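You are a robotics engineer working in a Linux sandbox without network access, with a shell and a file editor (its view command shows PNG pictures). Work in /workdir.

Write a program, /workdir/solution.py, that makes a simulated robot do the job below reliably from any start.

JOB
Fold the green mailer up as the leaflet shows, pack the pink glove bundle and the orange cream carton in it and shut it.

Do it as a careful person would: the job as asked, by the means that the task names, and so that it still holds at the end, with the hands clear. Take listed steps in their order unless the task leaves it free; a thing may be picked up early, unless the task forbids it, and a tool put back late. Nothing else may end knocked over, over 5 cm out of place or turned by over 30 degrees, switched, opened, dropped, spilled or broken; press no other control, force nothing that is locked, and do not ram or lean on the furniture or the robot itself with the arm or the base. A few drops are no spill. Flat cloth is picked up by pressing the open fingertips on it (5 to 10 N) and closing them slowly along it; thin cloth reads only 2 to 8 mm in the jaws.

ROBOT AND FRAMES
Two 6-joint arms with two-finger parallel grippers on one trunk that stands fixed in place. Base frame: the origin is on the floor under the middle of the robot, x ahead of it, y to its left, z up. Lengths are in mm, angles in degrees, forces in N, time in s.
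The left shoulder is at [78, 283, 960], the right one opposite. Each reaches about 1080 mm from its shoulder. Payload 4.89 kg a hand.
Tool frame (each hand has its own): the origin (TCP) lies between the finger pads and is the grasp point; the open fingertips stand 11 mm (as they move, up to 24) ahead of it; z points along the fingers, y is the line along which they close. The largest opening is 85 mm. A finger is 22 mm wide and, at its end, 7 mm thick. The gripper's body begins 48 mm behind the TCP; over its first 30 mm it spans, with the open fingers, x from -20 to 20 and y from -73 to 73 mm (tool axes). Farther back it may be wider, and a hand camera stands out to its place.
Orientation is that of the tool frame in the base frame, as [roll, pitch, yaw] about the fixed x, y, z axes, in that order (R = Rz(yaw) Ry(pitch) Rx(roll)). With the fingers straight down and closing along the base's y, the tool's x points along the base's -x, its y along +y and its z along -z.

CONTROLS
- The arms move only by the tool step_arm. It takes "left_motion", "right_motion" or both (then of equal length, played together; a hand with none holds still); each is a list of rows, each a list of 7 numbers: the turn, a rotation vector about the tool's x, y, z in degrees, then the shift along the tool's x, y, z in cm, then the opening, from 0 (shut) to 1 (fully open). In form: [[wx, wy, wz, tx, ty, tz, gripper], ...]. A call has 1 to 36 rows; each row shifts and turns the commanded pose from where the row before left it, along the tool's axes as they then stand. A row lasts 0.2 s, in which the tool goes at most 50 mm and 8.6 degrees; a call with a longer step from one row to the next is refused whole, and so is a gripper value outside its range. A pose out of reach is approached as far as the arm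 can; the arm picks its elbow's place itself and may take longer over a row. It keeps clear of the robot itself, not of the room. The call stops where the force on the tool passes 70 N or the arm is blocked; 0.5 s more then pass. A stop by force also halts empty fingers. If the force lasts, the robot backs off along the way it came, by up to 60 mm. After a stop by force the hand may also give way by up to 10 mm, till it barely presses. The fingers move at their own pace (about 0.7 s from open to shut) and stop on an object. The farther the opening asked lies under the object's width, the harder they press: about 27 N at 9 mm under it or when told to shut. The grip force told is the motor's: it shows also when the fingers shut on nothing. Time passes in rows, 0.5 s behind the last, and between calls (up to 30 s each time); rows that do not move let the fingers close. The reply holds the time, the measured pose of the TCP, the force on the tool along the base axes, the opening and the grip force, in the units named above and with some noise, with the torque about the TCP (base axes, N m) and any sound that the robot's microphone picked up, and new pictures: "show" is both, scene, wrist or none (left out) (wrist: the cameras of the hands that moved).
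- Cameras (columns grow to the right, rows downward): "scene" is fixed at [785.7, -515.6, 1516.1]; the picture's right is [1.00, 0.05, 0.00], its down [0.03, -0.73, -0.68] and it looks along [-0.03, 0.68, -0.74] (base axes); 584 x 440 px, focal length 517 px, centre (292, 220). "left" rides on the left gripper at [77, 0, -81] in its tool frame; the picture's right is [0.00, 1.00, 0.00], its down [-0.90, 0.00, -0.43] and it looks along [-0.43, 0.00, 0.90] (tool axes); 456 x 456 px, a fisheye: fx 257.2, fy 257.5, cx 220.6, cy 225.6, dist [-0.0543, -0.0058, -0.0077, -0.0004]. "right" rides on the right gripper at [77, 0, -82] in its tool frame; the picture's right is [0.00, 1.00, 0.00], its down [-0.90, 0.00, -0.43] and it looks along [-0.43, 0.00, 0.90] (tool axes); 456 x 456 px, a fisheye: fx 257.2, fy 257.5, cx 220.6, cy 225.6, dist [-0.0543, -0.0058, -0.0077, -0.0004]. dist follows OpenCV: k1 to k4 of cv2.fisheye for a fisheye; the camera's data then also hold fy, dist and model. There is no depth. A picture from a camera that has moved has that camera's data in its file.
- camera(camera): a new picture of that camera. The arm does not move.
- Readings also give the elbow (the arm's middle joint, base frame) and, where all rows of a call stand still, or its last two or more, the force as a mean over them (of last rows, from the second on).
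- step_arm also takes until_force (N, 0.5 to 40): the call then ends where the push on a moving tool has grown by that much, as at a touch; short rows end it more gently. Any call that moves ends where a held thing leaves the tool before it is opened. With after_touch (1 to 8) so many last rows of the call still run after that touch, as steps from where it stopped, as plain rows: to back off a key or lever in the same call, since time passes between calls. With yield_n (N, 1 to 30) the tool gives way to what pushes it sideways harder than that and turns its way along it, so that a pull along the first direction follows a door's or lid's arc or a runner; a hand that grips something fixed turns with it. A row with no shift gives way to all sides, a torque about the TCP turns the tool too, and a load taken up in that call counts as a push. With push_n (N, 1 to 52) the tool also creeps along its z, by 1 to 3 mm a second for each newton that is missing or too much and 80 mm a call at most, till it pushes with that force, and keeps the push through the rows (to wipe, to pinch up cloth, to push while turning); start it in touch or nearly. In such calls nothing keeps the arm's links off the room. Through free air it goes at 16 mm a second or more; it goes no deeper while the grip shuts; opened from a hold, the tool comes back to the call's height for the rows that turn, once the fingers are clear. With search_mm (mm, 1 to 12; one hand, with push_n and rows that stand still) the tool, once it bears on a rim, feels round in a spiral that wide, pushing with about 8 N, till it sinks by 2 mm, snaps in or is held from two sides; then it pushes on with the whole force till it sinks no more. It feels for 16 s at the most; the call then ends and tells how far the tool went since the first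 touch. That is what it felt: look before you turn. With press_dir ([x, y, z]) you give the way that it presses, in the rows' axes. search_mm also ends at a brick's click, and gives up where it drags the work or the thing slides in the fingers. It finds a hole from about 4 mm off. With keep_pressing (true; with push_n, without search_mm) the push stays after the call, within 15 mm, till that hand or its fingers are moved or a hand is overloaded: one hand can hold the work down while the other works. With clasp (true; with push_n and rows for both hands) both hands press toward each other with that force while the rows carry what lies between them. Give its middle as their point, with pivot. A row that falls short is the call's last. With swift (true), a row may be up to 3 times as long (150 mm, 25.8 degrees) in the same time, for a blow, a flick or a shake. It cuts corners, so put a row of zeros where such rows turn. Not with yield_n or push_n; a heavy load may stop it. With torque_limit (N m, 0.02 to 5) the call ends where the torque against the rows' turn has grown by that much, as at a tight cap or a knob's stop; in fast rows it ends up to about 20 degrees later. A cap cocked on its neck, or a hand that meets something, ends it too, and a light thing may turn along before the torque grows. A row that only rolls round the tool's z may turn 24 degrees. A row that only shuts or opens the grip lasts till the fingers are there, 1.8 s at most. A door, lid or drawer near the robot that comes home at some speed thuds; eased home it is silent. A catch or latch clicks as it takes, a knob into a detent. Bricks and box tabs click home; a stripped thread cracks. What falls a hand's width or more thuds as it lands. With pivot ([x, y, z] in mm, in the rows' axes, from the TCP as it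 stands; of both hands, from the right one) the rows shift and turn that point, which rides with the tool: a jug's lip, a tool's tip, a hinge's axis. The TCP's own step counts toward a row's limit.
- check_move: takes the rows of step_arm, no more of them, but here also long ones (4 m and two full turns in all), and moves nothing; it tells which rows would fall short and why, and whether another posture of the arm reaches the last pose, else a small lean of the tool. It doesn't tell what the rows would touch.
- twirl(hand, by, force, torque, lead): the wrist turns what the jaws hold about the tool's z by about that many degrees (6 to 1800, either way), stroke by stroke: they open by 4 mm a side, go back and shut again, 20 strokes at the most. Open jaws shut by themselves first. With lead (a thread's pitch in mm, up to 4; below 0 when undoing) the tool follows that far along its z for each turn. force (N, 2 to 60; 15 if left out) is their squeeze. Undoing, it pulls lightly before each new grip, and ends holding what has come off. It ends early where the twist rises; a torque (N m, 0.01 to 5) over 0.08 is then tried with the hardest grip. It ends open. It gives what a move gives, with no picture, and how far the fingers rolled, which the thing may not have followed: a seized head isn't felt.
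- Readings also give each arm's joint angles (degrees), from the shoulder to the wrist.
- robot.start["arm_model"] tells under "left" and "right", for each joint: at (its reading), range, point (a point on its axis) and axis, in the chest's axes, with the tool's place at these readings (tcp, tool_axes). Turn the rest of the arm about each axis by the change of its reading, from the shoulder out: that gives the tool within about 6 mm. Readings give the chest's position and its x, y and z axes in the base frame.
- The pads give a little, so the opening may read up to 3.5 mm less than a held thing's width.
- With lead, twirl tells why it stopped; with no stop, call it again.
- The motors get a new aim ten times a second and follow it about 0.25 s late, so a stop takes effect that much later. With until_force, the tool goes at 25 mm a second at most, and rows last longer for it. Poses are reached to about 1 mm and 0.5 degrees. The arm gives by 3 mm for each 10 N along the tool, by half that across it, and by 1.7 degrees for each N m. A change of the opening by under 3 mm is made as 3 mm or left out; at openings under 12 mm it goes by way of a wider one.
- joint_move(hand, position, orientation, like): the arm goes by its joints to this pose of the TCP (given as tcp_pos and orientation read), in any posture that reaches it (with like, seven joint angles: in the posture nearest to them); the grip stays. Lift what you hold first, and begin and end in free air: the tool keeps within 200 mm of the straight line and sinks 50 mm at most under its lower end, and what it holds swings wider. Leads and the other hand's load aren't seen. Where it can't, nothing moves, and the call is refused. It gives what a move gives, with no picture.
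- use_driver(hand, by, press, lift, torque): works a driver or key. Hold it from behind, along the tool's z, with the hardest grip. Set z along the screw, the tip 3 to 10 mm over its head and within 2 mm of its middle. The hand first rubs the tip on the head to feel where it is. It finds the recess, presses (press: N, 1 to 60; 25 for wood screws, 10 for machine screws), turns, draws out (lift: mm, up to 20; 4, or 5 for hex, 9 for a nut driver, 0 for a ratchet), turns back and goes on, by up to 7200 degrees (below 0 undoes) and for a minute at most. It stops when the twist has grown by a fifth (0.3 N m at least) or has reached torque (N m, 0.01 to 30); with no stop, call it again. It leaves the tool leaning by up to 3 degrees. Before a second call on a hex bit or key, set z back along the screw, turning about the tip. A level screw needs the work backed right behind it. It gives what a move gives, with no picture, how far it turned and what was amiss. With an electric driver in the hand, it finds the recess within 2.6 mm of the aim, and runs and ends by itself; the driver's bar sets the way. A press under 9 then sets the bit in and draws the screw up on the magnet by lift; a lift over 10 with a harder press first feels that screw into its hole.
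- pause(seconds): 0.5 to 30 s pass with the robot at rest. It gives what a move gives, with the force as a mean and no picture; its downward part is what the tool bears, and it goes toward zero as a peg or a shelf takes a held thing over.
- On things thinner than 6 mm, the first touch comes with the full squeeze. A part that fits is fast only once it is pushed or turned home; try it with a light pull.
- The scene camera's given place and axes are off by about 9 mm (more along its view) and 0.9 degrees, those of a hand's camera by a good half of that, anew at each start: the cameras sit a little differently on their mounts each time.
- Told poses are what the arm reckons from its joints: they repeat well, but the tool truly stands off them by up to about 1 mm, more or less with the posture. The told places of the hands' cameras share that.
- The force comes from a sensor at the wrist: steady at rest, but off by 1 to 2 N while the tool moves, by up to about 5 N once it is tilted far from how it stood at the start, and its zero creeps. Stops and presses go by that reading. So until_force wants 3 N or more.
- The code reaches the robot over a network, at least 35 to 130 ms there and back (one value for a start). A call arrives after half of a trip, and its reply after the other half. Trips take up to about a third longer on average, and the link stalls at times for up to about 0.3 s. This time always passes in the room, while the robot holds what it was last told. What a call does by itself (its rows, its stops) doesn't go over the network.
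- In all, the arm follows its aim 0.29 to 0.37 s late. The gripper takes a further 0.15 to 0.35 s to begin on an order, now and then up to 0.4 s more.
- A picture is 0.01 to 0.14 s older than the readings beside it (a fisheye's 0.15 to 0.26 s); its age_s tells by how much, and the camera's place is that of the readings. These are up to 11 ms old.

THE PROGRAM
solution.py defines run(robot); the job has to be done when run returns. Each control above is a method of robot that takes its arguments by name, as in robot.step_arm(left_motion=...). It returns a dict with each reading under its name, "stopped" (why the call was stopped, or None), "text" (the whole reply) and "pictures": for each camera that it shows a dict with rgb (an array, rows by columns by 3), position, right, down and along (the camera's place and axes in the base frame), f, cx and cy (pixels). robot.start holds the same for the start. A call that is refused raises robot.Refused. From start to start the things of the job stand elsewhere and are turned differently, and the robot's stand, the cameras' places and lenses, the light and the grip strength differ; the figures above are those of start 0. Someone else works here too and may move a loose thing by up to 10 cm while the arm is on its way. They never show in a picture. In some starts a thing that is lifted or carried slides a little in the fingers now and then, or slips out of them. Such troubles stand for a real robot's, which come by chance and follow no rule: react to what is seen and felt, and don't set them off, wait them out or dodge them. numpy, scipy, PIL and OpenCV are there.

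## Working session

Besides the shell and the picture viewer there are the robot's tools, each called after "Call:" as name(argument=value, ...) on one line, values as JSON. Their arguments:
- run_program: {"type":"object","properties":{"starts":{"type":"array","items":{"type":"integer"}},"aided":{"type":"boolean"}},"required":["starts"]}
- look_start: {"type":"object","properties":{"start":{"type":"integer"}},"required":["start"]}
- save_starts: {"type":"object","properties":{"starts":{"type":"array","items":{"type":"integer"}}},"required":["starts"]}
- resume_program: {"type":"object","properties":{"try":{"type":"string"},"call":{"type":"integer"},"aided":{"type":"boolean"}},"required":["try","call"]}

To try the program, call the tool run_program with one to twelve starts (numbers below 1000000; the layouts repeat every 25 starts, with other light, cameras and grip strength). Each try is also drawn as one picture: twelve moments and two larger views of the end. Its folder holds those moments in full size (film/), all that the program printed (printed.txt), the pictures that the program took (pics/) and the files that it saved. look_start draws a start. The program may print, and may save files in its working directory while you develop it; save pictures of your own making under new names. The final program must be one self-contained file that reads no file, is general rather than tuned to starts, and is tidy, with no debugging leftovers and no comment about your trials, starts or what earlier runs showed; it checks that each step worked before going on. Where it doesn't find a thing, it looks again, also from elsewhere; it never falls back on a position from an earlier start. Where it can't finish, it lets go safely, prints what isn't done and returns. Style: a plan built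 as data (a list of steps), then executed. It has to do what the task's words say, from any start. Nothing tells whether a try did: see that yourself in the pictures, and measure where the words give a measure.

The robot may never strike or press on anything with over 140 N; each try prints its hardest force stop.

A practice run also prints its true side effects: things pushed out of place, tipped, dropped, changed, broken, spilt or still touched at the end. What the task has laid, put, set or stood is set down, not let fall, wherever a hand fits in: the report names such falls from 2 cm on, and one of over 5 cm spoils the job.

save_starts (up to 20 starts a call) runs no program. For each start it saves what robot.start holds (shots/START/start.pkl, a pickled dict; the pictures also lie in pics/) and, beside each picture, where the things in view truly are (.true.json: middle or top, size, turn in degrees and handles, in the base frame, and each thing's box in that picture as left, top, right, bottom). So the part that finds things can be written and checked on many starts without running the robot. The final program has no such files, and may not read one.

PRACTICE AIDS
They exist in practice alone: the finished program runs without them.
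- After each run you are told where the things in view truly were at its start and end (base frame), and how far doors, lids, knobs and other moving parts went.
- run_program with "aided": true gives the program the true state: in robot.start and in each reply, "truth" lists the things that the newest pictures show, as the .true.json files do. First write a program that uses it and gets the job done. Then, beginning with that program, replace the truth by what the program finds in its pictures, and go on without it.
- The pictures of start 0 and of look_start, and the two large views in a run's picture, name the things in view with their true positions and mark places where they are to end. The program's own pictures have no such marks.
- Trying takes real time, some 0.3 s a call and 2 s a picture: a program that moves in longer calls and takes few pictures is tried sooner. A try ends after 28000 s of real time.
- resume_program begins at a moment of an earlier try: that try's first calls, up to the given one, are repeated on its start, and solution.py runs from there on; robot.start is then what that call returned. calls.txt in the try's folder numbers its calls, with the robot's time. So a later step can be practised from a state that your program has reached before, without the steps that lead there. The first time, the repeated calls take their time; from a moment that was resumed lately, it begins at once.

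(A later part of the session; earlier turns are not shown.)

```bash
cd /workdir; cat src/50_bench.py src/60_steps.py
```

```text
# ---------------------------------------------------------------- the workplace

PLACE = {"x": 10, "y": 10, "yaw": 4}
GRASPS = {"front wall": ((-94, 30), 35), "lid": ((210, 48), 65)}    # fingertips on the left half, and lean


class Bench:
    """The hands, and what is known of the mailer, the table and the cameras."""

    def __init__(self, robot):
        self.robot, self.hands = robot, Hands(robot)
        self.state = {"x": 0, "y": 0, "z": 750, "yaw": 0, **dict.fromkeys(PANELS, 0)}
        for camera in ("scene", *SIDE):
            self.state.update(dict.fromkeys(mount_spread(camera), 0))
        self.edge = None    # a frame on the table's near edge, with x into the table
        self.tray = None    # points of the tray
        self.grasps = {}    # for a hand that pinches the mailer: the panel, and the tool's pose on the flat blank
        self.near = None    # the hand that is nearer to the blank

    @property
    def mailer(self):
        return mailer_frame(self.state)

    def views(self, *cameras):
        return [View(camera, self.robot.camera(camera=camera)["pictures"][camera]) for camera in cameras]

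    def measure(self, cameras, *folds):
        """Look where the mailer lies and how far these creases are folded. Tells how far it has moved."""
        views = self.views("scene", *cameras)
        before = self.mailer
        spread = {**PLACE, **dict.fromkeys(folds, 15)}
        state = refined(views, climbed(views, self.state, dict.fromkeys(folds, 16)), spread)
        if misfit(views, state) > 0.02:
            again = climbed(views, searched(views[0], self.state), dict.fromkeys(folds, 16))
            state = min(state, refined(views, again, spread), key=lambda trial: misfit(views, trial))
        self.state = state
        self.note(views, folds)
        distance, angle = gap(before, self.mailer)
        return distance + 2 * angle

    def note(self, views, folds):
        pass

    def travel(self, hand, goal, height=0, opening=None):
        self.hands.travel(hand, goal, self.state["z"] + height, opening)

    def from_side(self, hand, lean, roll=90, slant=0):
        """Tool axes of a hand that reaches in from its own side of the mailer, with the camera toward the front.

        With a slant, it comes from nearer the front.
        """
        s = SIDE[hand]
        return pointing(self.state["yaw"] - s * (90 - slant), lean, s * roll)

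    def against(self, panel, point, axes, folds=None, opening=0, toward=None):
        """The tool pose whose fingertips touch the outside of a panel, with the creases at these angles.

        With `toward`, only the finger that lies that way (in the mailer's frame) touches it.
        """
        pose = panel_frames({**self.state, **(folds or {})})[panel]
        spot, normal = moved(pose, (*point, 0)), -pose[:3, 2]
        if toward is None:
            return tips_on(spot, normal, axes, opening)
        aside = axes[:, 1] * np.sign(axes[:, 1] @ self.mailer[:3, :3] @ toward) * (opening + FINGER[1]) / 2
        bulk = abs(normal @ axes[:, :2]) @ (FINGER[0], FINGER[1] / 2)
        return tips_at(spot + bulk * normal - aside, axes, opening)

    def hold_down(self, hand, point, axes, opening=0, force=25, height=120):
        """Press on a flat part of the mailer, and keep pressing."""
        pose = tips_on(moved(self.mailer, (*point, CARD)), Z, axes, opening)
        self.travel(hand, raised(pose, 25), height, opening)
        self.hands.go(hand, [raised(pose, 3)], pace=10)
        free = self.hands.force(hand)
        self.hands.press(hand, force, rest=6, keep_pressing=True)
        if (self.hands.force(hand) - free)[2] < force / 2 or abs(self.hands.pose(hand)[2, 3] - pose[2, 3]) > 5:
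            raise Failed("the mailer is not held down")

    def lift_off(self, hand, height=100):
        self.hands.go(hand, [raised(self.hands.aim[hand], height)], pace=30, rest=1)
        say(self, "lifted", hand)
        self.hands.aim[hand] = self.hands.pose(hand)

    def pinch(self, hand, panel, approach=True):
        """Take the front wall by its top or the lid by its upper corner."""
        hands, s = self.hands, SIDE[hand]
        (x, y), lean = GRASPS[panel]
        along = -PANELS[panel].outward * cos(lean) - s * Y * sin(lean)
        across = PANELS[panel].outward * sin(lean) - s * Y * cos(lean)
        grasp = tips_at(np.array([x, s * y, CARD / 2]), np.transpose([across, np.cross(along, across), along]))
        self.grasps[hand] = panel, grasp
        if approach:
            self.travel(hand, backed(self.carrying(hand), 90), 110, 50)
        hands.go(hand, [self.carrying(hand)], pace=20)
        hands.grip(hand, 0)
        say(self, "pinched", hand)
        if not 1 < hands.width(hand) < 6:
            raise Failed(f"the {panel} is not between the fingers")

    def carrying(self, hand, changes=None):
        """The pose of a pinching hand, were the mailer's state changed so."""
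        panel, grasp = self.grasps[hand]
        return panel_frames({**self.state, **(changes or {})})[panel] @ grasp

    def bend(self, hand, crease, angle, **options):
        """Turn the pinched panel about a crease."""
        path = [self.carrying(hand, {crease: part}) for part in steps(self.state[crease], angle, 5)]
        self.hands.go(hand, path, **options)
        self.state[crease] = angle

    def let_go(self, hand):
        self.hands.grip(hand, 50)
        self.hands.go(hand, [backed(self.hands.aim[hand], 100)], pace=25)
        del self.grasps[hand]

    def watch(self, hand):
        """Take a hand out to its own side, from where its camera sees the mailer."""
        goal = frame(self.from_side(hand, 50, 0), moved(self.mailer, (-10, SIDE[hand] * 170, 170)))
        self.travel(hand, goal, 150, WIDE)


def misfit(views, state):
    return np.median([view.misfit(state) for view in views])


# ---------------------------------------------------------------- the steps

def survey(bench):
    """Find the blank, true up all three cameras on its outline, and find the table's edge and the tray."""
    hands = bench.hands
    whole = {"x": 40, "y": 40, "z": 40, "yaw": 5}
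    views = bench.views("scene")
    state = refined(views, searched(views[0], bench.state), whole)
    middle = moved(mailer_frame(state), 30 * X)
    views = []
    for hand, s in SIDE.items():
        home = hands.aim[hand]
        way = bearing(middle - hands.arms[hand].base)
        for azimuth, lean, roll, distance in ((way, 20, 180, 330), (way, 35, 90 * s, 290), (way - 50 * s, 50, 0, 270)):
            axes = pointing(azimuth, lean, roll)
            hands.travel(hand, frame(axes, middle - axes @ (LENS + distance * GAZE)), state["z"] + 150)
            views += bench.views(hand)
        aside = frame(home[:3, :3], hands.arms[hand].base + (380, 0, 40))
        hands.travel(hand, aside, state["z"] + 200)
    views += bench.views("scene")
    state = climbed(views[:-1], state, {"x": 12, "y": 12, "z": 12, "yaw": 2})
    state = climbed(views[-1:], state, {"scene pitch": 0.6, "scene pan": 0.6})
    for camera in ("scene", *SIDE):
        whole.update(mount_spread(camera))
    bench.state = refined(views, state, whole, (12, 8, 5, 3, 2))
    bench.note(views, ())
    if max(view.misfit(bench.state) for view in views) > 0.03:
        raise Failed("the pictures do not agree on a flat blank")
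    bench.edge = table_edge(views, bench.state)
    bench.tray = tray_points(views[-1], bench.state)
    bench.near = min(SIDE, key=lambda hand: np.linalg.norm(hands.arms[hand].base - middle))


LENS = np.array([77.0, 0, -81])             # a hand's camera, in the tool's frame
GAZE = np.array([-sin(15), 0, cos(15)])     # the middle of what it sees clear of the fingers


def slide_to_edge(bench):
    """Slide the blank under two fingertips till its front wall stands out over the table's edge."""
    hands, hand = bench.hands, bench.near
    tray = moved(inverse(bench.edge), bench.tray)[:, 1]
    along = max(0, tray.max() + 270) if tray.mean() < 0 else min(0, tray.min() - 270)
    goal = bench.edge @ shift((70, along, 0))
    tips = tips_at(np.array([10, 0, CARD]), pointing(180, 0), WIDE)
    for _ in range(4):
        bench.travel(hand, raised(bench.mailer @ tips, 110), 150, WIDE)
        bench.measure([hand])
        off = inverse(goal) @ bench.mailer
        if abs(off[0, 3]) < 12 and abs(off[1, 3]) < 30 and abs(bearing(off[:, 0])) < 12:
            return
        hands.go(hand, [raised(bench.mailer @ tips, 30), raised(bench.mailer @ tips, 4)], pace=25)
        hands.press(hand, 14, rest=6)
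        say(bench, "touch", hand, hands.pose(hand)[2, 3] - (bench.mailer @ tips)[2, 3])
        hands.press(hand, 14, [goal @ inverse(bench.mailer) @ hands.aim[hand]], pace=8, swing=3)
        say(bench, "dragged", hand)
        bench.lift_off(hand, 40)
        bench.state.update(x=goal[0, 3], y=goal[1, 3], yaw=bearing(goal[:, 0]))
    raise Failed("the blank does not slide to the table's edge")


def raise_front_wall(bench):
    """Push the front wall up from below and well past upright, since the crease springs back."""
    hands, holder, hand = bench.hands, bench.near, OTHER[bench.near]
    s = SIDE[hand]
    bench.hold_down(holder, (15, -s * 35), bench.from_side(holder, 30), force=30)
    way = wrapped(bearing(bench.mailer[:3, 3] - hands.arms[hand].base) - bench.state["yaw"])
    axes = pointing(bench.state["yaw"] + np.clip(way, -40, 40), 45, -90 * s)

    def pushing(angle):
        return bench.against("front wall", (-106, s * 35), axes, {"front wall": angle})

    under = raised(pushing(0), -22)
    outside = shift(-45 * bench.mailer[:3, 0]) @ under
    bench.travel(hand, outside, 100, 0)
    hands.go(hand, [under, *map(pushing, steps(-8, 134, 8))], pace=9, rest=2)
    say(bench, "front", hand)
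    bench.robot.pause(seconds=30)
    hands.go(hand, [*map(pushing, steps(134, 60, 12))], pace=14)
    hands.go(hand, [raised(backed(hands.aim[hand], 100), 40)])
    bench.lift_off(holder)
    bench.watch(holder)
    bench.measure(SIDE, "front wall")
    if bench.state["front wall"] < 65:
        raise Failed("the front wall does not stand")


def slide_to(bench, hand, x, y, yaw):
    """Slide the pinched mailer over the table."""
    start = bench.mailer
    held = inverse(start) @ bench.carrying(hand)
    bench.state.update(x=x, y=y, yaw=yaw)
    path = [raised(pose @ held, 3) for pose in subdivided([[start, bench.mailer]], 20, 5)[0]]
    bench.hands.go(hand, path + [bench.mailer @ held], pace=20)


def work_spot(bench, inset):
    """The place and turn of the mailer, clear of the tray and the edge, that both hands reach best."""
    rims = np.vstack([moved(inverse(bench.mailer) @ pose, PANELS[name].rim)
                      for name, pose in panel_frames(bench.state).items()])[::3]
    bases = [arm.base for arm in bench.hands.arms.values()]
    spots = [moved(bench.edge, (inset, along, 0)) for along in range(-300, 301, 10)]
    tray_side = np.sign(moved(inverse(bench.edge), bench.tray)[:, 1].mean())
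    best = None
    for spot in spots[::int(tray_side)]:
        yaw = 0.0
        points = moved(frame(spin(Z, yaw), spot), rims)
        if np.linalg.norm(points[:, None, :2] - bench.tray[:, :2], axis=2).min() < 35:
            break
        reach = max(np.linalg.norm(spot - base) for base in bases)
        if best is None or reach < best[0]:
            best = (reach, spot[0], spot[1], yaw)
    if best is None:
        raise Failed("there is no room to work")
    return best[1:]


def slip_under(bench, hand, point, axes, roll, opening=0):
    """Tip the pinched mailer sideways, lay the free fingertips under its raised side and let it down on them."""
    hands, holder, s = bench.hands, OTHER[hand], SIDE[hand]
    under = tips_on(moved(bench.mailer, (*point, 8)), Z, axes, opening)
    bench.travel(hand, shift(s * 45 * bench.mailer[:3, 1]) @ under, 130, opening)
    level = hands.aim[holder]
    far_end = moved(bench.mailer, (0, -s * (218 if bench.state[f"{holder} outer wall"] < 45 else 90), 0))
    tipping = [turn(bench.mailer[:3, 0], s * angle, far_end) @ level for angle in steps(0, roll, 2)]
    hands.go(holder, tipping)
    say(bench, "tipped", holder, look=hand)
    hands.go(hand, [under], pace=15)
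    hands.go(holder, [*tipping[::-1], level])


def raise_back_wall(bench):
    """Push the lid up from below while the floor is held, then take it and bend the back wall well over."""
    holder = "right" if moved(inverse(bench.edge), bench.tray)[:, 1].mean() < 0 else "left"
    hands, hand = bench.hands, OTHER[holder]
    s = SIDE[hand]
    bench.pinch(holder, "front wall")
    slide_to(bench, holder, *work_spot(bench, 130))
    bench.measure(SIDE, "front wall")

    axes = bench.from_side(hand, 66, 0)

    def pushing(angle, opening=50):
        return bench.against("lid", (186, s * 110), axes, {"back wall": angle}, opening, X)

    slip_under(bench, hand, (157, s * 110), axes, 11, 50)   # one finger under the wing, one in the gap before it
    bench.let_go(holder)
    say(bench, "propped", hand, look=hand)
    bench.hold_down(holder, (-12, 0), bench.from_side(holder, 24, 120, 30))
    hands.go(hand, [*map(pushing, steps(10, 30, 5))], pace=15, rest=1)
    say(bench, "back 30", hand, look=hand)
    hands.go(hand, [*map(pushing, steps(30, 88, 5))], pace=15)
    hands.go(hand, [pushing(88, 16)], 16, pace=6, rest=2)
    say(bench, "back 90", hand, look=hand)
    bench.state["back wall"] = 90
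    bench.pinch(hand, "lid", approach=False)
    bench.lift_off(holder)
    bench.watch(holder)
    for angle in (90, 120, 137):
        bench.bend(hand, "back wall", angle, rest=1)
        say(bench, f"back {angle}", hand, look=holder)
    bench.robot.pause(seconds=30)
    bench.bend(hand, "back wall", 87)
    bench.measure(SIDE, "front wall", "back wall")


def fold_ear(bench, hand, wall, top=160):
    """Push an ear round and well past square, while the other hand holds its wall upright."""
    hands, holder, s, ear = bench.hands, OTHER[hand], SIDE[hand], f"{hand} {wall} ear"
    end, handle = (1, "lid") if wall == "back" else (-1, "front wall")
    if bench.grasps.get(holder, [None])[0] != handle:
        for busy in list(bench.grasps):
            bench.let_go(busy)
            bench.watch(busy)
        bench.measure(SIDE, "front wall", "back wall")
        bench.pinch(holder, handle)
        bench.bend(holder, f"{wall} wall", 87)
        bench.measure(SIDE, "front wall", "back wall")

    def pushing(angle):
        axes = bench.from_side(hand, 57, slant=np.interp(angle, (0, 70), (0, 28)) * (end > 0))
        return bench.against(ear, (end * 84, s * 121), axes, {ear: angle})

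    bench.travel(hand, shift(s * 60 * bench.mailer[:3, 1]) @ pushing(-15), 150, 0)
    hands.go(hand, [pushing(-15)], pace=20, rest=1)
    say(bench, f"{ear} start", hand)
    for a, b in ((-15, 40), (40, 130), (130, top)):
        hands.go(hand, [*map(pushing, steps(a, b, 10))], pace=9, rest=2)
        say(bench, f"{ear} {b}", hand, look=hand)
    bench.robot.pause(seconds=10)
    hands.go(hand, [*map(pushing, steps(top, 70, 15))], pace=14)
    hands.go(hand, [backed(hands.aim[hand], 100)])
    bench.watch(hand)
    bench.state[ear] = 90
    say(bench, f"{ear} free", hand, look=hand)


def roll_side(bench, hand):
    """Raise a side wall from below, push its inner half over the ears and squeeze it home."""
    hands, holder, s = bench.hands, OTHER[hand], SIDE[hand]
    outer, top, inner = (f"{hand} {name}" for name in ("outer wall", "wall top", "inner wall"))
    bench.bend(holder, "front wall", 90)

    def raising(angle):
        axes = bench.from_side(hand, np.interp(angle, (10, 65), (55, 0)))
        end = (np.interp(angle, (45, 65), (-32, -15)), s * 218.6, 0)
        rim = moved(panel_frames({**bench.state, outer: angle})[inner], end)
        return tips_at(rim + axes @ (0, s * FINGER[1], 19), axes)

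    def rolling(angle):
        folds = {outer: 91, top: angle / 2, inner: angle / 2}
        return bench.against(inner, (0, s * 198), bench.from_side(hand, 0), folds, WIDE, -s * Y)

    slip_under(bench, hand, (-32, s * 198), bench.from_side(hand, 55), 7)
    say(bench, "under", hand, look=holder)
    hands.go(hand, [*map(raising, steps(10, 65, 5))], pace=14, rest=1)
    say(bench, "65", hand, look=holder)
    hands.grip(hand, WIDE)
    say(bench, "opened", hand, look=holder)
    for a, b in ((-10, 30), (30, 60), (60, 90)):
        hands.go(hand, [*map(rolling, steps(a, b, 10))], pace=8, rest=1)
        say(bench, f"roll {b}", hand, look=holder)
    astride = tips_at(moved(bench.mailer, (0, s * 85, 31)), bench.from_side(hand, 0), WIDE)
    hands.go(hand, [astride], pace=6, rest=1)
    say(bench, "astride", hand, look=SIDE)
    for w in (50, 22, 0):
        hands.grip(hand, w)
        say(bench, f"squeeze {w}", hand, look=holder)
    hands.grip(hand, 40)
    say(bench, "eased", hand, look=holder)
```

```bash
cd /workdir; cat dev/build.sh dev/aid.py dev/snap.py dev/x1.py dev/x2_roll.py dev/x2.py
```

```text
#!/bin/bash
# usage: build.sh [overlay...]  -> solution.py (src/* + overlays)
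cd /workdir; cat src/*.py > dev/core.py; cat src/*.py "$@" > solution.py; python3 -m py_compile solution.py
# ---- development overlay
import pickle, traceback
np.set_printoptions(precision=1, suppress=True, linewidth=200)
def log(*a):
    with open('log.txt', 'a') as f: print(*a, file=f)
def short(n): return ''.join(w[0] for w in n.split())
class Spy:
    def __init__(s, robot, n=0):
        s.r, s.start, s.Refused, s.n, s.seen, s.t = robot, robot.start, robot.Refused, n, {}, 0
    def __getattr__(s, name):
        def call(**k):
            if name != 'camera': s.seen = {}
            r = getattr(s.r, name)(**k); s.n += 1; s.t = r.get('t', s.t)
            if name == 'camera': s.seen.update({t['name']: t for t in r.get('truth') or []})
            for l in r['text'].split('\n'):
                if any(w in l for w in ('sound', 'heard', 'click', 'thud')): log(f'   [{s.n}] ', l[:150])
            if r.get('stopped'): log(f'   [{s.n}] stopped', r['stopped'][:110])
            return r
        return call
def truth_line(bench):
    seen = bench.robot.seen; m = seen.get('green mailer')
    if not seen: return ''
    return 'TRUE ' + (f"{m['centre'][0]:.0f},{m['centre'][1]:.0f},{m['centre'][2]:.0f} y{wrapped(m['yaw'] + 90):.0f} t{m['tilt']} " if m else '') + ' '.join(f"{short(n[13:])}={t['now']:.0f}" for n, t in sorted(seen.items()) if 'now' in t and n.startswith('green') and abs(t['now']) > 1.6)
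def say(bench, tag, hand, *more, look=None):
    h = bench.hands; R = bench.mailer[:3, :3].T
    if look: bench.views(*([look] if isinstance(look, str) else look))
    log(f"[{bench.robot.n}] {tag} {hand[0]} p{(inverse(bench.mailer) @ h.pose(hand))[:3, 3]} e{R @ (h.pose(hand) - h.aim[hand])[:3, 3]} F{R @ h.force(hand)} w{h.width(hand)} oF{R @ h.force(OTHER[hand])}", *more, truth_line(bench) if look else '')
def note(bench, views, folds):
    s = bench.state
    log(f"[{bench.robot.n}] seen {s['x']:.1f},{s['y']:.1f},{s['z']:.1f} y{s['yaw']:.1f}", *[f'{short(n)}={s[n]:.1f}' for n in folds], 'misfit', *[f'{v.misfit(s):.3f}' for v in views], truth_line(bench))
    with open('fits.pkl', 'ab') as f: pickle.dump((bench.robot.n, [(v.camera, v.told) for v in views], dict(s)), f)
Bench.note = note
def snapshot(bench):
    d = {k: v for k, v in vars(bench).items() if k not in ('robot', 'hands')}
    d['hands'] = {k: v for k, v in vars(bench.hands).items() if k not in ('robot', 'arms', 'reply', 'heard')}
    d['start'] = {k: bench.robot.start[k] for k in ('arm_model', 'chest axes', 'chest position')}
    with open('snaps.pkl', 'ab') as f: pickle.dump((bench.robot.n, d), f)
SNAP = None
def play(robot, plan):
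    if SNAP:
        import base64
        n, d = pickle.loads(base64.b64decode(SNAP)); robot = Spy(robot, n); robot.start = {**robot.start, **d.pop('start')}
        bench = Bench(robot); vars(bench.hands).update(d.pop('hands')); vars(bench).update(d)
    else: bench = Bench(Spy(robot))
    try:
        for step, *args in plan:
            step(bench, *args); snapshot(bench)
            log(f'== [{bench.robot.n}] t={bench.robot.t:.0f} done', step.__name__, *args)
            if step is survey: log('edge', bench.edge[:3, 3], bearing(bench.edge[:, 0]), 'n.p %.0f' % (bench.edge[:3, 3] @ bench.edge[:3, 0]), *[np.array([bench.state[k] for k in mount_spread(c)]) for c in SIDE])
    except Exception:
        log(traceback.format_exc()[-900:])
import sys,pickle,base64; sys.path.insert(0,'/workdir/dev')
from fits import records
R=records(sys.argv[1]+'/snaps.pkl'); r=[x for x in R if x[0]==int(sys.argv[2])][-1]
open('/workdir/tmp/snap.py','w').write('SNAP=%r\n'%base64.b64encode(pickle.dumps(r)))
PLAN = [(survey,), (slide_to_edge,), (raise_front_wall,), (raise_back_wall,), (fold_ear,'right','back'), (fold_ear,'left','back'), (fold_ear,'left','front'), (fold_ear,'right','front'), (roll_side,'right')]
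def run(robot):
    play(robot, PLAN[3:] if SNAP else PLAN)
def hold_ears(bench, hand):
    hands, s = bench.hands, SIDE[hand]
    bench.bend(OTHER[hand], "back wall", 83)
    bench.measure(SIDE, "front wall", "back wall")
    axes = pointing(bench.state["yaw"], 35, 180)
    over = tips_at(moved(bench.mailer, (8, s * 84, 26)), axes)
    bench.travel(hand, raised(over, 70), 150, 30)
    hands.go(hand, [over], pace=20, rest=1)
    hands.grip(hand, 0)
    say(bench, "ears", hand)
    bench.let_go(OTHER[hand])
    bench.watch(OTHER[hand])

def roll(bench, hand):
    hands, holder, s = bench.hands, OTHER[hand], SIDE[hand]
    outer, top, inner = (f"{hand} {name}" for name in ("outer wall", "wall top", "inner wall"))
    def raising(angle):
        axes = bench.from_side(hand, np.interp(angle, (10, 65), (55, 0)))
        end = (np.interp(angle, (45, 65), (-32, -15)), s * 218.6, 0)
        rim = moved(panel_frames({**bench.state, outer: angle})[inner], end)
        return tips_at(rim + axes @ (0, s * FINGER[1], 19), axes)
    def rolling(angle):
        folds = {outer: 91, top: angle / 2, inner: angle / 2}
        return bench.against(inner, (-15, s * 198), bench.from_side(hand, 0), folds, WIDE, -s * Y)
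    slip_under(bench, hand, (-32, s * 198), bench.from_side(hand, 55), 9)
    say(bench, "under", hand)
    hands.go(hand, [*map(raising, steps(10, 65, 5))], pace=14, rest=1)
    hands.grip(hand, WIDE)
    hands.go(hand, [*map(rolling, steps(-10, 45, 10))], pace=8, rest=1)
    
    for f in (28, 38):
        hands.press(holder, f, rest=8, keep_pressing=True)
        say(bench, "pressed", holder, look=holder)
    hands.go(hand, [*map(rolling, steps(45, 100, 10))], pace=8, rest=1)
    say(bench, "roll 100", hand, look=hand)
    astride = tips_at(moved(bench.mailer, (-15, s * 85, 38)), bench.from_side(hand, 0), WIDE)
    hands.go(hand, [astride], pace=6, rest=1)
    say(bench, "astride", hand, look=hand)
    hands.grip(hand, 0)
    log([k for k in hands.reply if not k.startswith(('left', 'right'))], [l[:100] for l in hands.reply['text'].split('\n') if not l.startswith(('left', 'right', 'chest'))])
    say(bench, "squeeze", hand, look=hand)
    hands.grip(hand, 40)
    say(bench, "eased", hand, look=hand)
    bench.state.update({outer: 90, top: 90, inner: 90})
    hands.go(hand, [raised(astride, 60)])
    hands.grip(hand, 0)
    hands.go(hand, [raised(astride, 46)])
    for f in (15, 30):
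        hands.press(hand, f, rest=6)
        log([l[:100] for l in hands.reply['text'].split('\n') if not l.startswith(('left', 'right', 'chest'))])
        say(bench, "top pressed", hand, look=hand)
    hands.go(hand, [raised(astride, 60)])
    hands.grip(hand, 40)
    hands.go(hand, [astride])
    hands.grip(hand, 0)
    hands.go(holder, [raised(hands.aim[holder], 8)], pace=4, rest=1)
    say(bench, "unloaded", holder)
    hands.grip(holder, 30)
    bench.lift_off(holder)
    bench.watch(holder)
    bench.measure(SIDE, "front wall", "back wall")

def swap(bench):
    bench.let_go('left')
    bench.pinch('left', "lid")
def run(robot):
    play(robot, [(swap,), (hold_ears, 'right'), (roll, 'left'), (roll, 'right')])
def exp(bench):
    hands, hand, s = bench.hands, 'right', -1
    for h in SIDE: hands.aim[h] = hands.pose(h)
    hands.opening.update(left=0, right=40)
    astride = tips_at(moved(bench.mailer, (-10, s * 85, 38)), bench.from_side(hand, 0), WIDE)
    hands.go(hand, [raised(astride, 60)])
    say(bench, "up", hand, look=hand)
    hands.grip(hand, 0)
    hands.go(hand, [raised(astride, 46)])
    say(bench, "over", hand, look='left')
    for f in (6, 12, 20, 30, 40):
        hands.press(hand, f, rest=6)
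        log([l[:100] for l in hands.reply['text'].split('\n') if not l.startswith(('left', 'right', 'chest'))])
        say(bench, "top pressed", hand, look=hand)
    hands.go(hand, [raised(astride, 80)])
    bench.robot.pause(seconds=5)
    say(bench, "end", hand, look=SIDE)
def run(robot):
    play(robot, [(exp,)])
```

```bash
cd /workdir; cat dev/sim.py; cat dev/handmodel.py dev/fits.py dev/mont.py dev/vis.py; ls runs
```

```text
"""Rough local stand-in (my own guess at the physics) for checking geometry and program logic.
usage: sim.py START [solution.py]  -> tmp/sim/START/log.txt"""
import sys,os,pickle,importlib.util; sys.path.insert(0,'/workdir/dev')
os.environ['OMP_NUM_THREADS']=os.environ['OPENBLAS_NUM_THREADS']='1'
import mujoco
from vis import *; import handmodel as hm
cv2.setNumThreads(1)
EDGE=json.load(open('/workdir/dev/edges.json')) if os.path.exists('/workdir/dev/edges.json') else {}
f=lambda v:' '.join('%.6f'%x for x in np.ravel(v)); mm=lambda v:f(np.asarray(v,float)/1000)
quat=lambda R:np.roll(Rotation.from_matrix(R).as_quat(),1)
def log(*a):
    with open('log.txt','a') as o: print(*a,file=o)
class Sim:
    class Refused(Exception): pass
    def __init__(s,n):
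        s.rng=np.random.default_rng(n); n%=25
        st=pickle.load(open(f'/workdir/shots/{n}/start.pkl','rb')); T=truth(n); m=T['green mailer']; s.st=st
        ea=0 if m['centre'][1]<-150 else 45; c=np.array(m['centre']); off=EDGE.get(str(n),c@heading(ea)-140)
        s.E=frame(spin(Z,ea),c+heading(ea)*(off-c@heading(ea))); s.E[2,3]=730
        s.arms={h:Arm(st,h) for h in SIDE}; s.q={h:a.rest.copy() for h,a in s.arms.items()}
        s.cmd={h:frame(Rotation.from_euler('xyz',st[h+'_orientation'],degrees=True).as_matrix(),st[h+'_tcp_pos']) for h in SIDE}
        s.mount={h:inverse(s.cmd[h])@View(h,st['pictures'][h]).told for h in SIDE}
        s.err={k:s.rng.normal()*v*.7 for c in ('scene',*SIDE) for k,v in mount_spread(c).items()}
        assets=''; s.len={}
        def body(name):
            nonlocal assets
            p=PANELS[name]; r=p.rim; assets+=f'<mesh name="{name}" vertex="{mm(np.vstack([r,r+CARD*Z]))}"/>'
            if p.parent:
                d=(r-p.crease)@p.outward; s.len[name]=np.ptp(r[d<.1]@p.axis)
                head=f'<body name="{name}"><joint name="{name}" pos="{mm(p.crease)}" axis="{f(p.axis)}" damping="0.004" armature="2e-5" stiffness="1" range="-100 {100 if "top" in name else 172}"/>'
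            else: head=f'<body name="{name}" pos="{mm([c[0],c[1],730])}" euler="0 0 {m["yaw"]+90}"><freejoint name="floor"/>'
            return head+f'<geom name="{name}" type="mesh" mesh="{name}" density="200" friction=".3"/>'+''.join(body(k) for k,v in PANELS.items() if v.parent==name)+'</body>'
        W=body('floor'); act=''
        W+=f'<geom name="table" type="box" size=".4 .9 .015" pos="{mm(moved(s.E,(400,-200,-15)))}" euler="0 0 {ea}" friction=".3"/>'
        a,b=T['pink glove bundle'],T['orange cream carton']; s.boxes={'tray':((110,300,4),(45,65,110)),a['name']:(a['size'],(190,90,140)),b['name']:(b['size'],(205,105,40))}
        for nme,p,yaw in (('tray',[*(np.add(a['centre'],b['centre'])/2)[:2],732],a['yaw']),(a['name'],a['centre'],a['yaw']),(b['name'],np.add(b['centre'],[0,0,.5]),b['yaw'])):
            W+=f'<body name="{nme}" pos="{mm(p)}" euler="0 0 {yaw}"><freejoint name="{nme}"/><geom name="{nme}" type="box" size="{mm(np.divide(s.boxes[nme][0],2))}" mass=".04" friction=".4"/></body>'
        for h in SIDE:
            g=lambda k,b,fr=.5:f'<geom name="{h}:{k}" type="box" pos="{mm(np.mean(b,1))}" size="{mm(np.ptp(b,axis=1)/2)}" mass=".02" friction="{fr}" contype="{2 if h=="left" else 4}" conaffinity="{5 if h=="left" else 3}"/>'
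            B=hm.boxes(0); W+=f'<body name="{h}" gravcomp="1" pos="{mm(s.cmd[h][:3,3])}" quat="{f(quat(s.cmd[h][:3,:3]))}"><joint name="{h}" type="free"/><inertial pos="0 0 0" mass="1" diaginertia=".01 .01 .01"/>'+''.join(g(k,b) for k,b in B.items() if 'finger' not in k)
            for sg in (1,-1):
                W+=f'<body name="{h}{sg}" gravcomp="1"><joint name="{h}{sg}" type="slide" axis="0 {sg} 0" range="0 .0425" damping="60" armature=".2"/>'+g('finger%+d'%sg,B['finger%+d'%sg],.65)+'</body>'
                act+=f'<position name="{h}{sg}" joint="{h}{sg}" kp="20000" forcerange="-27 27"/>'
            W+='</body>'
        eq=''.join(f'<joint joint1="{h}1" joint2="{h}-1" solref=".004 1"/>' for h in SIDE)
        ex=''.join(f'<exclude body1="{h} outer wall" body2="{h} inner wall"/>' for h in SIDE)
        s.m=M=mujoco.MjModel.from_xml_string(f'<mujoco><option timestep=".001" integrator="implicitfast" cone="elliptic" impratio="10"><flag multiccd="enable"/></option><default><geom solref=".004 1" solimp=".95 .995 .0005"/></default><asset>{assets}</asset><worldbody>{W}</worldbody><contact>{ex}</contact><equality>{eq}</equality><actuator>{act}</actuator></mujoco>')
        s.d=mujoco.MjData(M); s.w={h:85. for h in SIDE}; s.wc=dict(s.w); s.keep={}; s.top={k:0 for k in s.len}; s.extra=dict(s.top); s.t=0; s.n=0; s.latched=set(); s.sound=''
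        for h in SIDE:
            j=M.joint(h); M.dof_damping[j.dofadr[0]:j.dofadr[0]+6]=[120]*3+[1.3]*3
            for sg in (1,-1): s.d.joint(f'{h}{sg}').qpos=.0425
        s.hits={}; mujoco.mj_forward(M,s.d); s.tick(10); s.start={**st,**s.reply(),'pictures':{c:s.picture(c) for c in ('scene',*SIDE)}}; s.film=[]
    def pose(s,n): b=s.d.body(n); return frame(b.xmat.reshape(3,3),b.xpos*1000)
    def force(s,h):
        F=np.zeros(3); w=np.zeros(6); root=s.m.body(h).id; c=s.d.contact; r=s.m.body_rootid[s.m.geom_bodyid[c.geom]]
        for i in np.flatnonzero((r==root).any(1)):
            mujoco.mj_contactForce(s.m,s.d,i,w); F+=(1 if r[i,1]==root else -1)*(w[:3]@c.frame[i].reshape(3,3))
        return F
    def creases(s,hold=0):
        for k,L in s.len.items():
            j=s.m.joint(k); a=np.degrees(s.d.qpos[j.qposadr[0]]); top=s.top[k]=max(s.top[k],a,3)
            if hold and a>top-6 and top>60: s.extra[k]+=(.07*top-s.extra[k])*(1-np.exp(-hold/12))
            rest=max(0,.61*(top-12)); stiff=np.interp(top,(3,25,60),(.17,.275,.18))*L/170/np.radians(top-rest); rest+=s.extra[k]
            if top>30: stiff*=.22+.78*np.clip((a-rest)/(top-rest),0,1)**3
            if k.split()[0] in s.latched and 'wall' in k: rest,stiff=90,3
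            j.stiffness[0]=stiff; s.m.qpos_spring[j.qposadr[0]]=np.radians(rest)
        for h,sg in SIDE.items():
            p=moved(inverse(s.pose('floor'))@s.pose(h+' inner wall'),(0,sg*218.6,CARD/2))
            if h not in s.latched and abs(sg*p[1]-81.6)<2 and p[2]<6.5: s.latched.add(h); s.sound='sound: a click'
    def tick(s,n=1):
        M,D=s.m,s.d
        for _ in range(n):
            s.creases(); s.t+=.04
            for h in SIDE:
                if h in s.keep: s.cmd[h]=shift(s.keep[h][1]*np.clip(2*.04*(s.keep[h][0]+s.force(h)@s.keep[h][1]),-1,1))@s.cmd[h]
                if s.wc[h]!=s.w[h] or s.t<.1:
                    s.wc[h]+=np.clip(s.w[h]-s.wc[h],-5,5)
                    for k,b in hm.boxes(max(s.wc[h],s.width(h)-5)).items():
                        if 'finger' in k: M.body(h+k[6:].lstrip('+')).pos[2]=(b[2][1]-hm.ahead(0))/1000
                        else: g=M.geom(f'{h}:{k}'); g.pos=np.mean(b,1)/1000; g.size=np.ptp(b,axis=1)/2000
                    for sg in (1,-1): D.actuator(f'{h}{sg}').ctrl=s.wc[h]/2000
            M.opt.disableflags|=int(mujoco.mjtDisableBit.mjDSBL_MIDPHASE)
            for _ in range(4):
                for h in SIDE:
                    P=s.pose(h); D.body(h).xfrc_applied=np.r_[3.3*(s.cmd[h]-P)[:3,3],34*cv2.Rodrigues(s.cmd[h][:3,:3]@P[:3,:3].T)[0].ravel()]
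                mujoco.mj_step(M,D,10)
            for a,b in {tuple(g) for g in D.contact.geom.tolist()}:
                a,b=sorted((M.geom(a).name,M.geom(b).name),key=lambda x:':' not in x)
                if (':' in a and ('finger' not in a or ':' in b or b in('table','tray'))) or ('tray' in (a,b) and (a in PANELS or b in PANELS)): s.hits[a.rstrip('+-0123')+'~'+b]=1
    def width(s,h): return float(s.d.joint(h+'1').qpos[0]+s.d.joint(h+'-1').qpos[0])*1000
    def reply(s,stopped=None):
        r={'stopped':stopped,'text':s.sound,'t':s.t,'pictures':{}}; s.sound=''; s.n+=1
        for h in SIDE:
            P=s.pose(h); r.update({h+'_tcp_pos':P[:3,3].tolist(),h+'_orientation':Rotation.from_matrix(P[:3,:3]).as_euler('xyz',degrees=True).tolist(),h+'_ft_force':s.force(h).tolist(),h+'_moment':[0,0,0],h+'_grip_width':round(s.width(h),1),h+'_joint angles':np.insert(s.q[h],2,0).tolist()})
        if s.hits: log(f'   !! [{s.n-1}] HIT',*s.hits); s.hits={}
        return r
    def step_arm(s,left_motion=None,right_motion=None,until_force=None,push_n=None,press_dir=(0,0,1),keep_pressing=False,show=None):
        R={h:np.array(m) for h,m in (('left',left_motion),('right',right_motion)) if m is not None}; stopped=None; F0={h:s.force(h) for h in R}
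        for h,r in R.items():
            assert 1<=len(r)<=36 and np.linalg.norm(r[:,3:6],axis=1).max()<=5 and np.linalg.norm(r[:,:3],axis=1).max()<=8.6 and 0<=r[:,6].min() and r[:,6].max()<=1
            s.keep.pop(h,None)
            if push_n: s.keep[h]=(push_n,s.cmd[h][:3,:3]@press_dir)
        for i in range(len(r)):
            k=max(5,int(max(np.linalg.norm(R[h][i,3:6]) for h in R)*10)) if until_force else 5
            D={h:frame(spin(R[h][i,:3],1),R[h][i,3:6]*10) for h in R}
            for h in R:
                s.w[h]=R[h][i,6]*85; q=s.arms[h].follow(s.q[h],[s.cmd[h],s.cmd[h]@D[h]],0)
                if q is None: s.hits[f'{h}:OUT-OF-REACH']=1
                else: s.q[h]=q
                if not R[h][i,:6].any(): k=max(k,int(abs(s.w[h]-s.wc[h])/5)+1)
            P={h:s.arms[h].forward(s.q[h])[1] for h in SIDE}; P={h:np.vstack([np.linspace(p[j],p[j+1],6) for j in (2,3,4)]) for h,p in P.items()}
            if np.linalg.norm(P['left'][:,None]-P['right'],axis=2).min()<130: s.hits['ARMS-NEAR']=1
            for h,p in P.items():
                if p[:,2].min()<800: s.hits[h+':WRIST-LOW']=1
                if ((p[:,0]<150)&(abs(p[:,1])<480)&(p[:,2]<1030)).any(): s.hits[h+':CHEST']=1
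            for j in range(k):
                for h in R: s.cmd[h]=s.cmd[h]@inverse(blend(np.eye(4),D[h],j/k))@blend(np.eye(4),D[h],(j+1)/k)
                s.tick()
                if any(np.linalg.norm(s.force(h))>70 for h in SIDE): stopped='force over 70 N'
                if until_force and any(np.linalg.norm(s.force(h)-F0[h])>until_force for h in R): stopped='touch'
                if stopped: break
            if stopped: break
        if stopped:
            for h in SIDE:
                if h not in s.keep: s.cmd[h]=s.pose(h)
        s.tick(8)
        if not keep_pressing:
            for h in R: s.keep.pop(h,None)
        return s.reply(stopped)
    def pause(s,seconds): s.creases(seconds); s.t+=seconds; s.tick(3); return s.reply()
    def picture(s,c):
        p=dict(s.st['pictures'][c])
        if c!='scene': T=s.pose(c)@s.mount[c]; p.update(position=T[:3,3],right=T[:3,0],down=T[:3,1],along=T[:3,2])
        v=View(c,p); eye=v.pose(s.err)[:3,3]; k=3; im=np.full((v.rgb.shape[0]*k,v.rgb.shape[1]*k,3),(100,98,82),np.uint8); polys=[]
        def dense(P,n=6): return np.vstack([np.linspace(a,b,n,endpoint=False) for a,b in zip(P,np.roll(P,-1,0))])
        def draw(P,col): cv2.fillPoly(im,[np.round(((v.project(s.err,P)+.5)*k-.5)*16).astype(np.int32)],[int(x) for x in col],shift=4)
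        def box(T,b,col): C=moved(T,hm.corners(b)); return [(dense(C[list(q)]),col) for q in ((0,1,3,2),(4,5,7,6),(0,1,5,4),(2,3,7,6),(0,2,6,4),(1,3,7,5))]
        draw(dense(moved(s.E,[(0,-1100,0),(800,-1100,0),(800,600,0),(0,600,0)]),80),(155,125,85))
        for n,(size,col) in s.boxes.items():
            B=box(s.pose(n),[(-x/2,x/2) for x in size],col)
            if n=='tray': [draw(*b) for b in B]
            else: polys+=B
        for n,P in PANELS.items():
            T=s.pose(n); B=[(moved(T,P.rim+Z*z),np.array((62,100,72))*(.6+.4*abs(T[2,2]))) for z in np.linspace(0,CARD,5)]
            if B[0][0][:,2].max()<735: [draw(*b) for b in B]
            else: polys+=B
        for h in SIDE:
            for n,b in hm.boxes(s.width(h)).items():
                if h!=c or n[:3] in('fin','knu'): polys+=box(s.pose(h),b,(30,30,30))
        for P,col in sorted(polys,key=lambda q:-np.linalg.norm(q[0].mean(0)-eye)): draw(P,col)
        im=cv2.GaussianBlur(cv2.resize(im,None,fx=1/k,fy=1/k,interpolation=cv2.INTER_AREA),(0,0),.6)
        p['rgb']=np.clip(im+s.rng.normal(0,2,im.shape),0,255).astype(np.uint8); return p
    def truth(s):
        def thing(n,b): T=s.pose(b); return {'name':n,'centre':T[:3,3].round(),'yaw':bearing(T[:,0])-(90 if b=='floor' else 0),'tilt':round(np.degrees(np.arccos(min(1,T[2,2]))))}
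        return [thing('green mailer','floor')]+[thing(n,n) for n in s.boxes]+[{'name':'green mailer '+k,'now':np.degrees(s.d.joint(k).qpos[0])} for k in s.len]
    def camera(s,camera):
        r=s.reply(); r['pictures']={camera:s.picture(camera)}; r['truth']=s.truth(); Image.fromarray(r['pictures'][camera]['rgb']).save(f'{s.n-1:03d}_{camera}.png'); return r
if __name__=='__main__':
    n=int(sys.argv[1]); path=os.path.abspath(sys.argv[2] if len(sys.argv)>2 else '/workdir/solution.py'); d=f'/workdir/tmp/sim/{n}'; os.system(f'rm -rf {d}; mkdir -p {d}'); os.chdir(d)
    spec=importlib.util.spec_from_file_location('sol',path); sol=importlib.util.module_from_spec(spec); spec.loader.exec_module(sol)
    sol.run(Sim(n))
import numpy as np
def ahead(w):
    y = 37.0 - (85.3 - w) / 2
    return 11.0 + np.sqrt(57.5**2 - y**2) - 44.0
def boxes(w):
    a=ahead(w); B={}
    for s in (1,-1):
        o=lambda p,q:sorted((s*p,s*q))
        B['finger%+d'%s]=((-11,11),o(w/2,w/2+7.5),(a-38,a))
        for i in range(4):
            f=(i+1)/4; B['knuckle%+d%d'%(s,i)]=((-19,19) if i else (-14,14),o(w/2+(12-w/2)*f*0.9,w/2+24+(62+11*w/85-w/2-24)*f),(a-38+(-66-a+38)*f,a-38+(-66-a+38)*(f-.25)))
    B['palm']=((-20,20),(-62-11*w/85,62+11*w/85),(-95,-60))
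    B['palm0']=((-20,20),(-20,20),(-60,-48))
    B['body']=((-38,38),(-42,42),(-200,-78))
    B['cam']=((63,100),(-14,14),(-112,-76))
    B['mount']=((38,75),(-8,8),(-122,-100))
    B['box']=((-56,-38),(-16,16),(-122,-82))
    B['wrist']=((-45,45),(-45,45),(-295,-200))
    return B
def corners(b): return np.array([[x,y,z] for x in b[0] for y in b[1] for z in b[2]],float)
EDGES=[(i,j) for i in range(8) for j in range(i) if bin(i^j).count('1')==1]
# usage: fits.py RUNDIR [call numbers...] -> tmp/a.png overlay of the program's fits
import sys,glob,pickle; sys.path.insert(0,'/workdir/dev')
from vis import *
def records(p):
    out=[]
    with open(p,'rb') as f:
        while True:
            try: out.append(pickle.load(f))
            except EOFError: return out
def fits(d):
    P=[(p,np.array(json.load(open(p[:-4]+'.json'))['position'])) for p in sorted(glob.glob(d+'/pics/*.png'))]
    out=[]
    for n,cams,st in records(d+'/fits.pkl'):
        hand=[(c,[p for p,pos in P if p.endswith(c+'.png') and np.linalg.norm(pos-T[:3,3])<.06][-1]) for c,T in cams if c!='scene']
        num=lambda p:int(p.split('/')[-1].split('_')[0])
        sc=[p for p,_ in P if p.endswith('scene.png')]
        sc=min(sc,key=lambda p:abs(num(p)-(num(hand[0][1])-1 if cams[0][0]=='scene' else num(hand[-1][1])+2)))
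        out.append((n,[sc]+[p for c,p in hand],st))
    return out
if __name__=='__main__':
    ims=[]
    for n,ps,st in fits(sys.argv[1]):
        if len(sys.argv)>2 and str(n) not in sys.argv[2:]: continue
        for p in ps:
            v=loadview(p); k=1.5 if v.camera=='scene' else 1.15; im=overlay(v,st,k)
            if v.camera=='scene':
                u,w=(v.project(st,mailer_frame(st)[:3,3]+40*Z)*k).astype(int); u=np.clip(u,262,im.shape[1]-262); w=np.clip(w,262,im.shape[0]-262); im=im[w-262:w+262,u-262:u+262]
            im=im[:524,:524].copy(); cv2.putText(im,f'{n} '+p.split('/')[-1],(4,14),0,.45,(255,255,255)); ims.append(im)
    ims+=[ims[0]*0]*(-len(ims)%3)
    Image.fromarray(np.vstack([np.hstack(ims[i:i+3]) for i in range(0,len(ims),3)])).save('/workdir/tmp/a.png')
import sys,glob
from PIL import Image,ImageDraw
# usage: mont.py out cols scale [crop l,t,r,b|-] files...
out,cols,sc,crop=sys.argv[1],int(sys.argv[2]),float(sys.argv[3]),sys.argv[4]
ims=[]
for f in sys.argv[5:]:
    im=Image.open(f).convert('RGB')
    if crop!='-' and im.size[0]!=im.size[1]: im=im.crop(tuple(map(int,crop.split(','))));k=sc
    else: k=sc if crop=='-' else 1
    im=im.resize((int(im.size[0]*k),int(im.size[1]*k)),Image.LANCZOS)
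    ImageDraw.Draw(im).text((2,2),f.split('/')[-1],fill=(255,255,0)); ims.append(im)
w=max(i.size[0] for i in ims);h=max(i.size[1] for i in ims)
M=Image.new('RGB',(w*min(cols,len(ims)),h*((len(ims)+cols-1)//cols)))
for i,im in enumerate(ims): M.paste(im,(w*(i%cols),h*(i//cols)))
M.save(out)
import sys,json; sys.path.insert(0,'/workdir/dev')
from core import *
from PIL import Image
np.set_printoptions(precision=1,suppress=True,linewidth=200)
def loadview(p):
    p=p.replace('.png',''); c=json.load(open(p+'.json')); c['rgb']=np.array(Image.open(p+'.png').convert('RGB')); return View(p.split('_')[-1],c)
def state0():
    s={'x':0,'y':0,'z':730,'yaw':0,**{n:0 for n in PANELS}}
    for c in ('scene','left','right'): s.update({k:0 for k in mount_spread(c)})
    return s
def overlay(v,st,k=2):
    im=cv2.resize(v.rgb.astype(np.uint8),None,fx=k,fy=k,interpolation=cv2.INTER_CUBIC)
    for n,T in panel_frames(st).items():
        uv=(v.project(st,moved(T,PANELS[n].rim+Z*CARD/2))+.5)*k-.5
        cv2.polylines(im,[np.round(uv*16).astype(np.int32)],True,(255,255,0),1,cv2.LINE_AA,4)
    for p in v.outline(st,3)[2]: cv2.circle(im,tuple(np.round((p+.5)*k-.5).astype(int).tolist()),1,(255,0,0),-1)
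    return im
def truth(s):
    T={}
    for c in ['scene','left','right']:
        for t in json.load(open(f'/workdir/shots/{s}/pics/000_{c}.true.json'))['things']: T[t['name']]=t
    return T
003_start19
004_start14
005_start14
006_start14
006_start18
006_start7
007_start14
007_start18
008_start14
009_start14
010_start18
010_start19
011_start19
012_start14
013_start14
014_start14
015_start14
016_start14
017_start14
018_start14
019_start14
020_start14
021_start14
```

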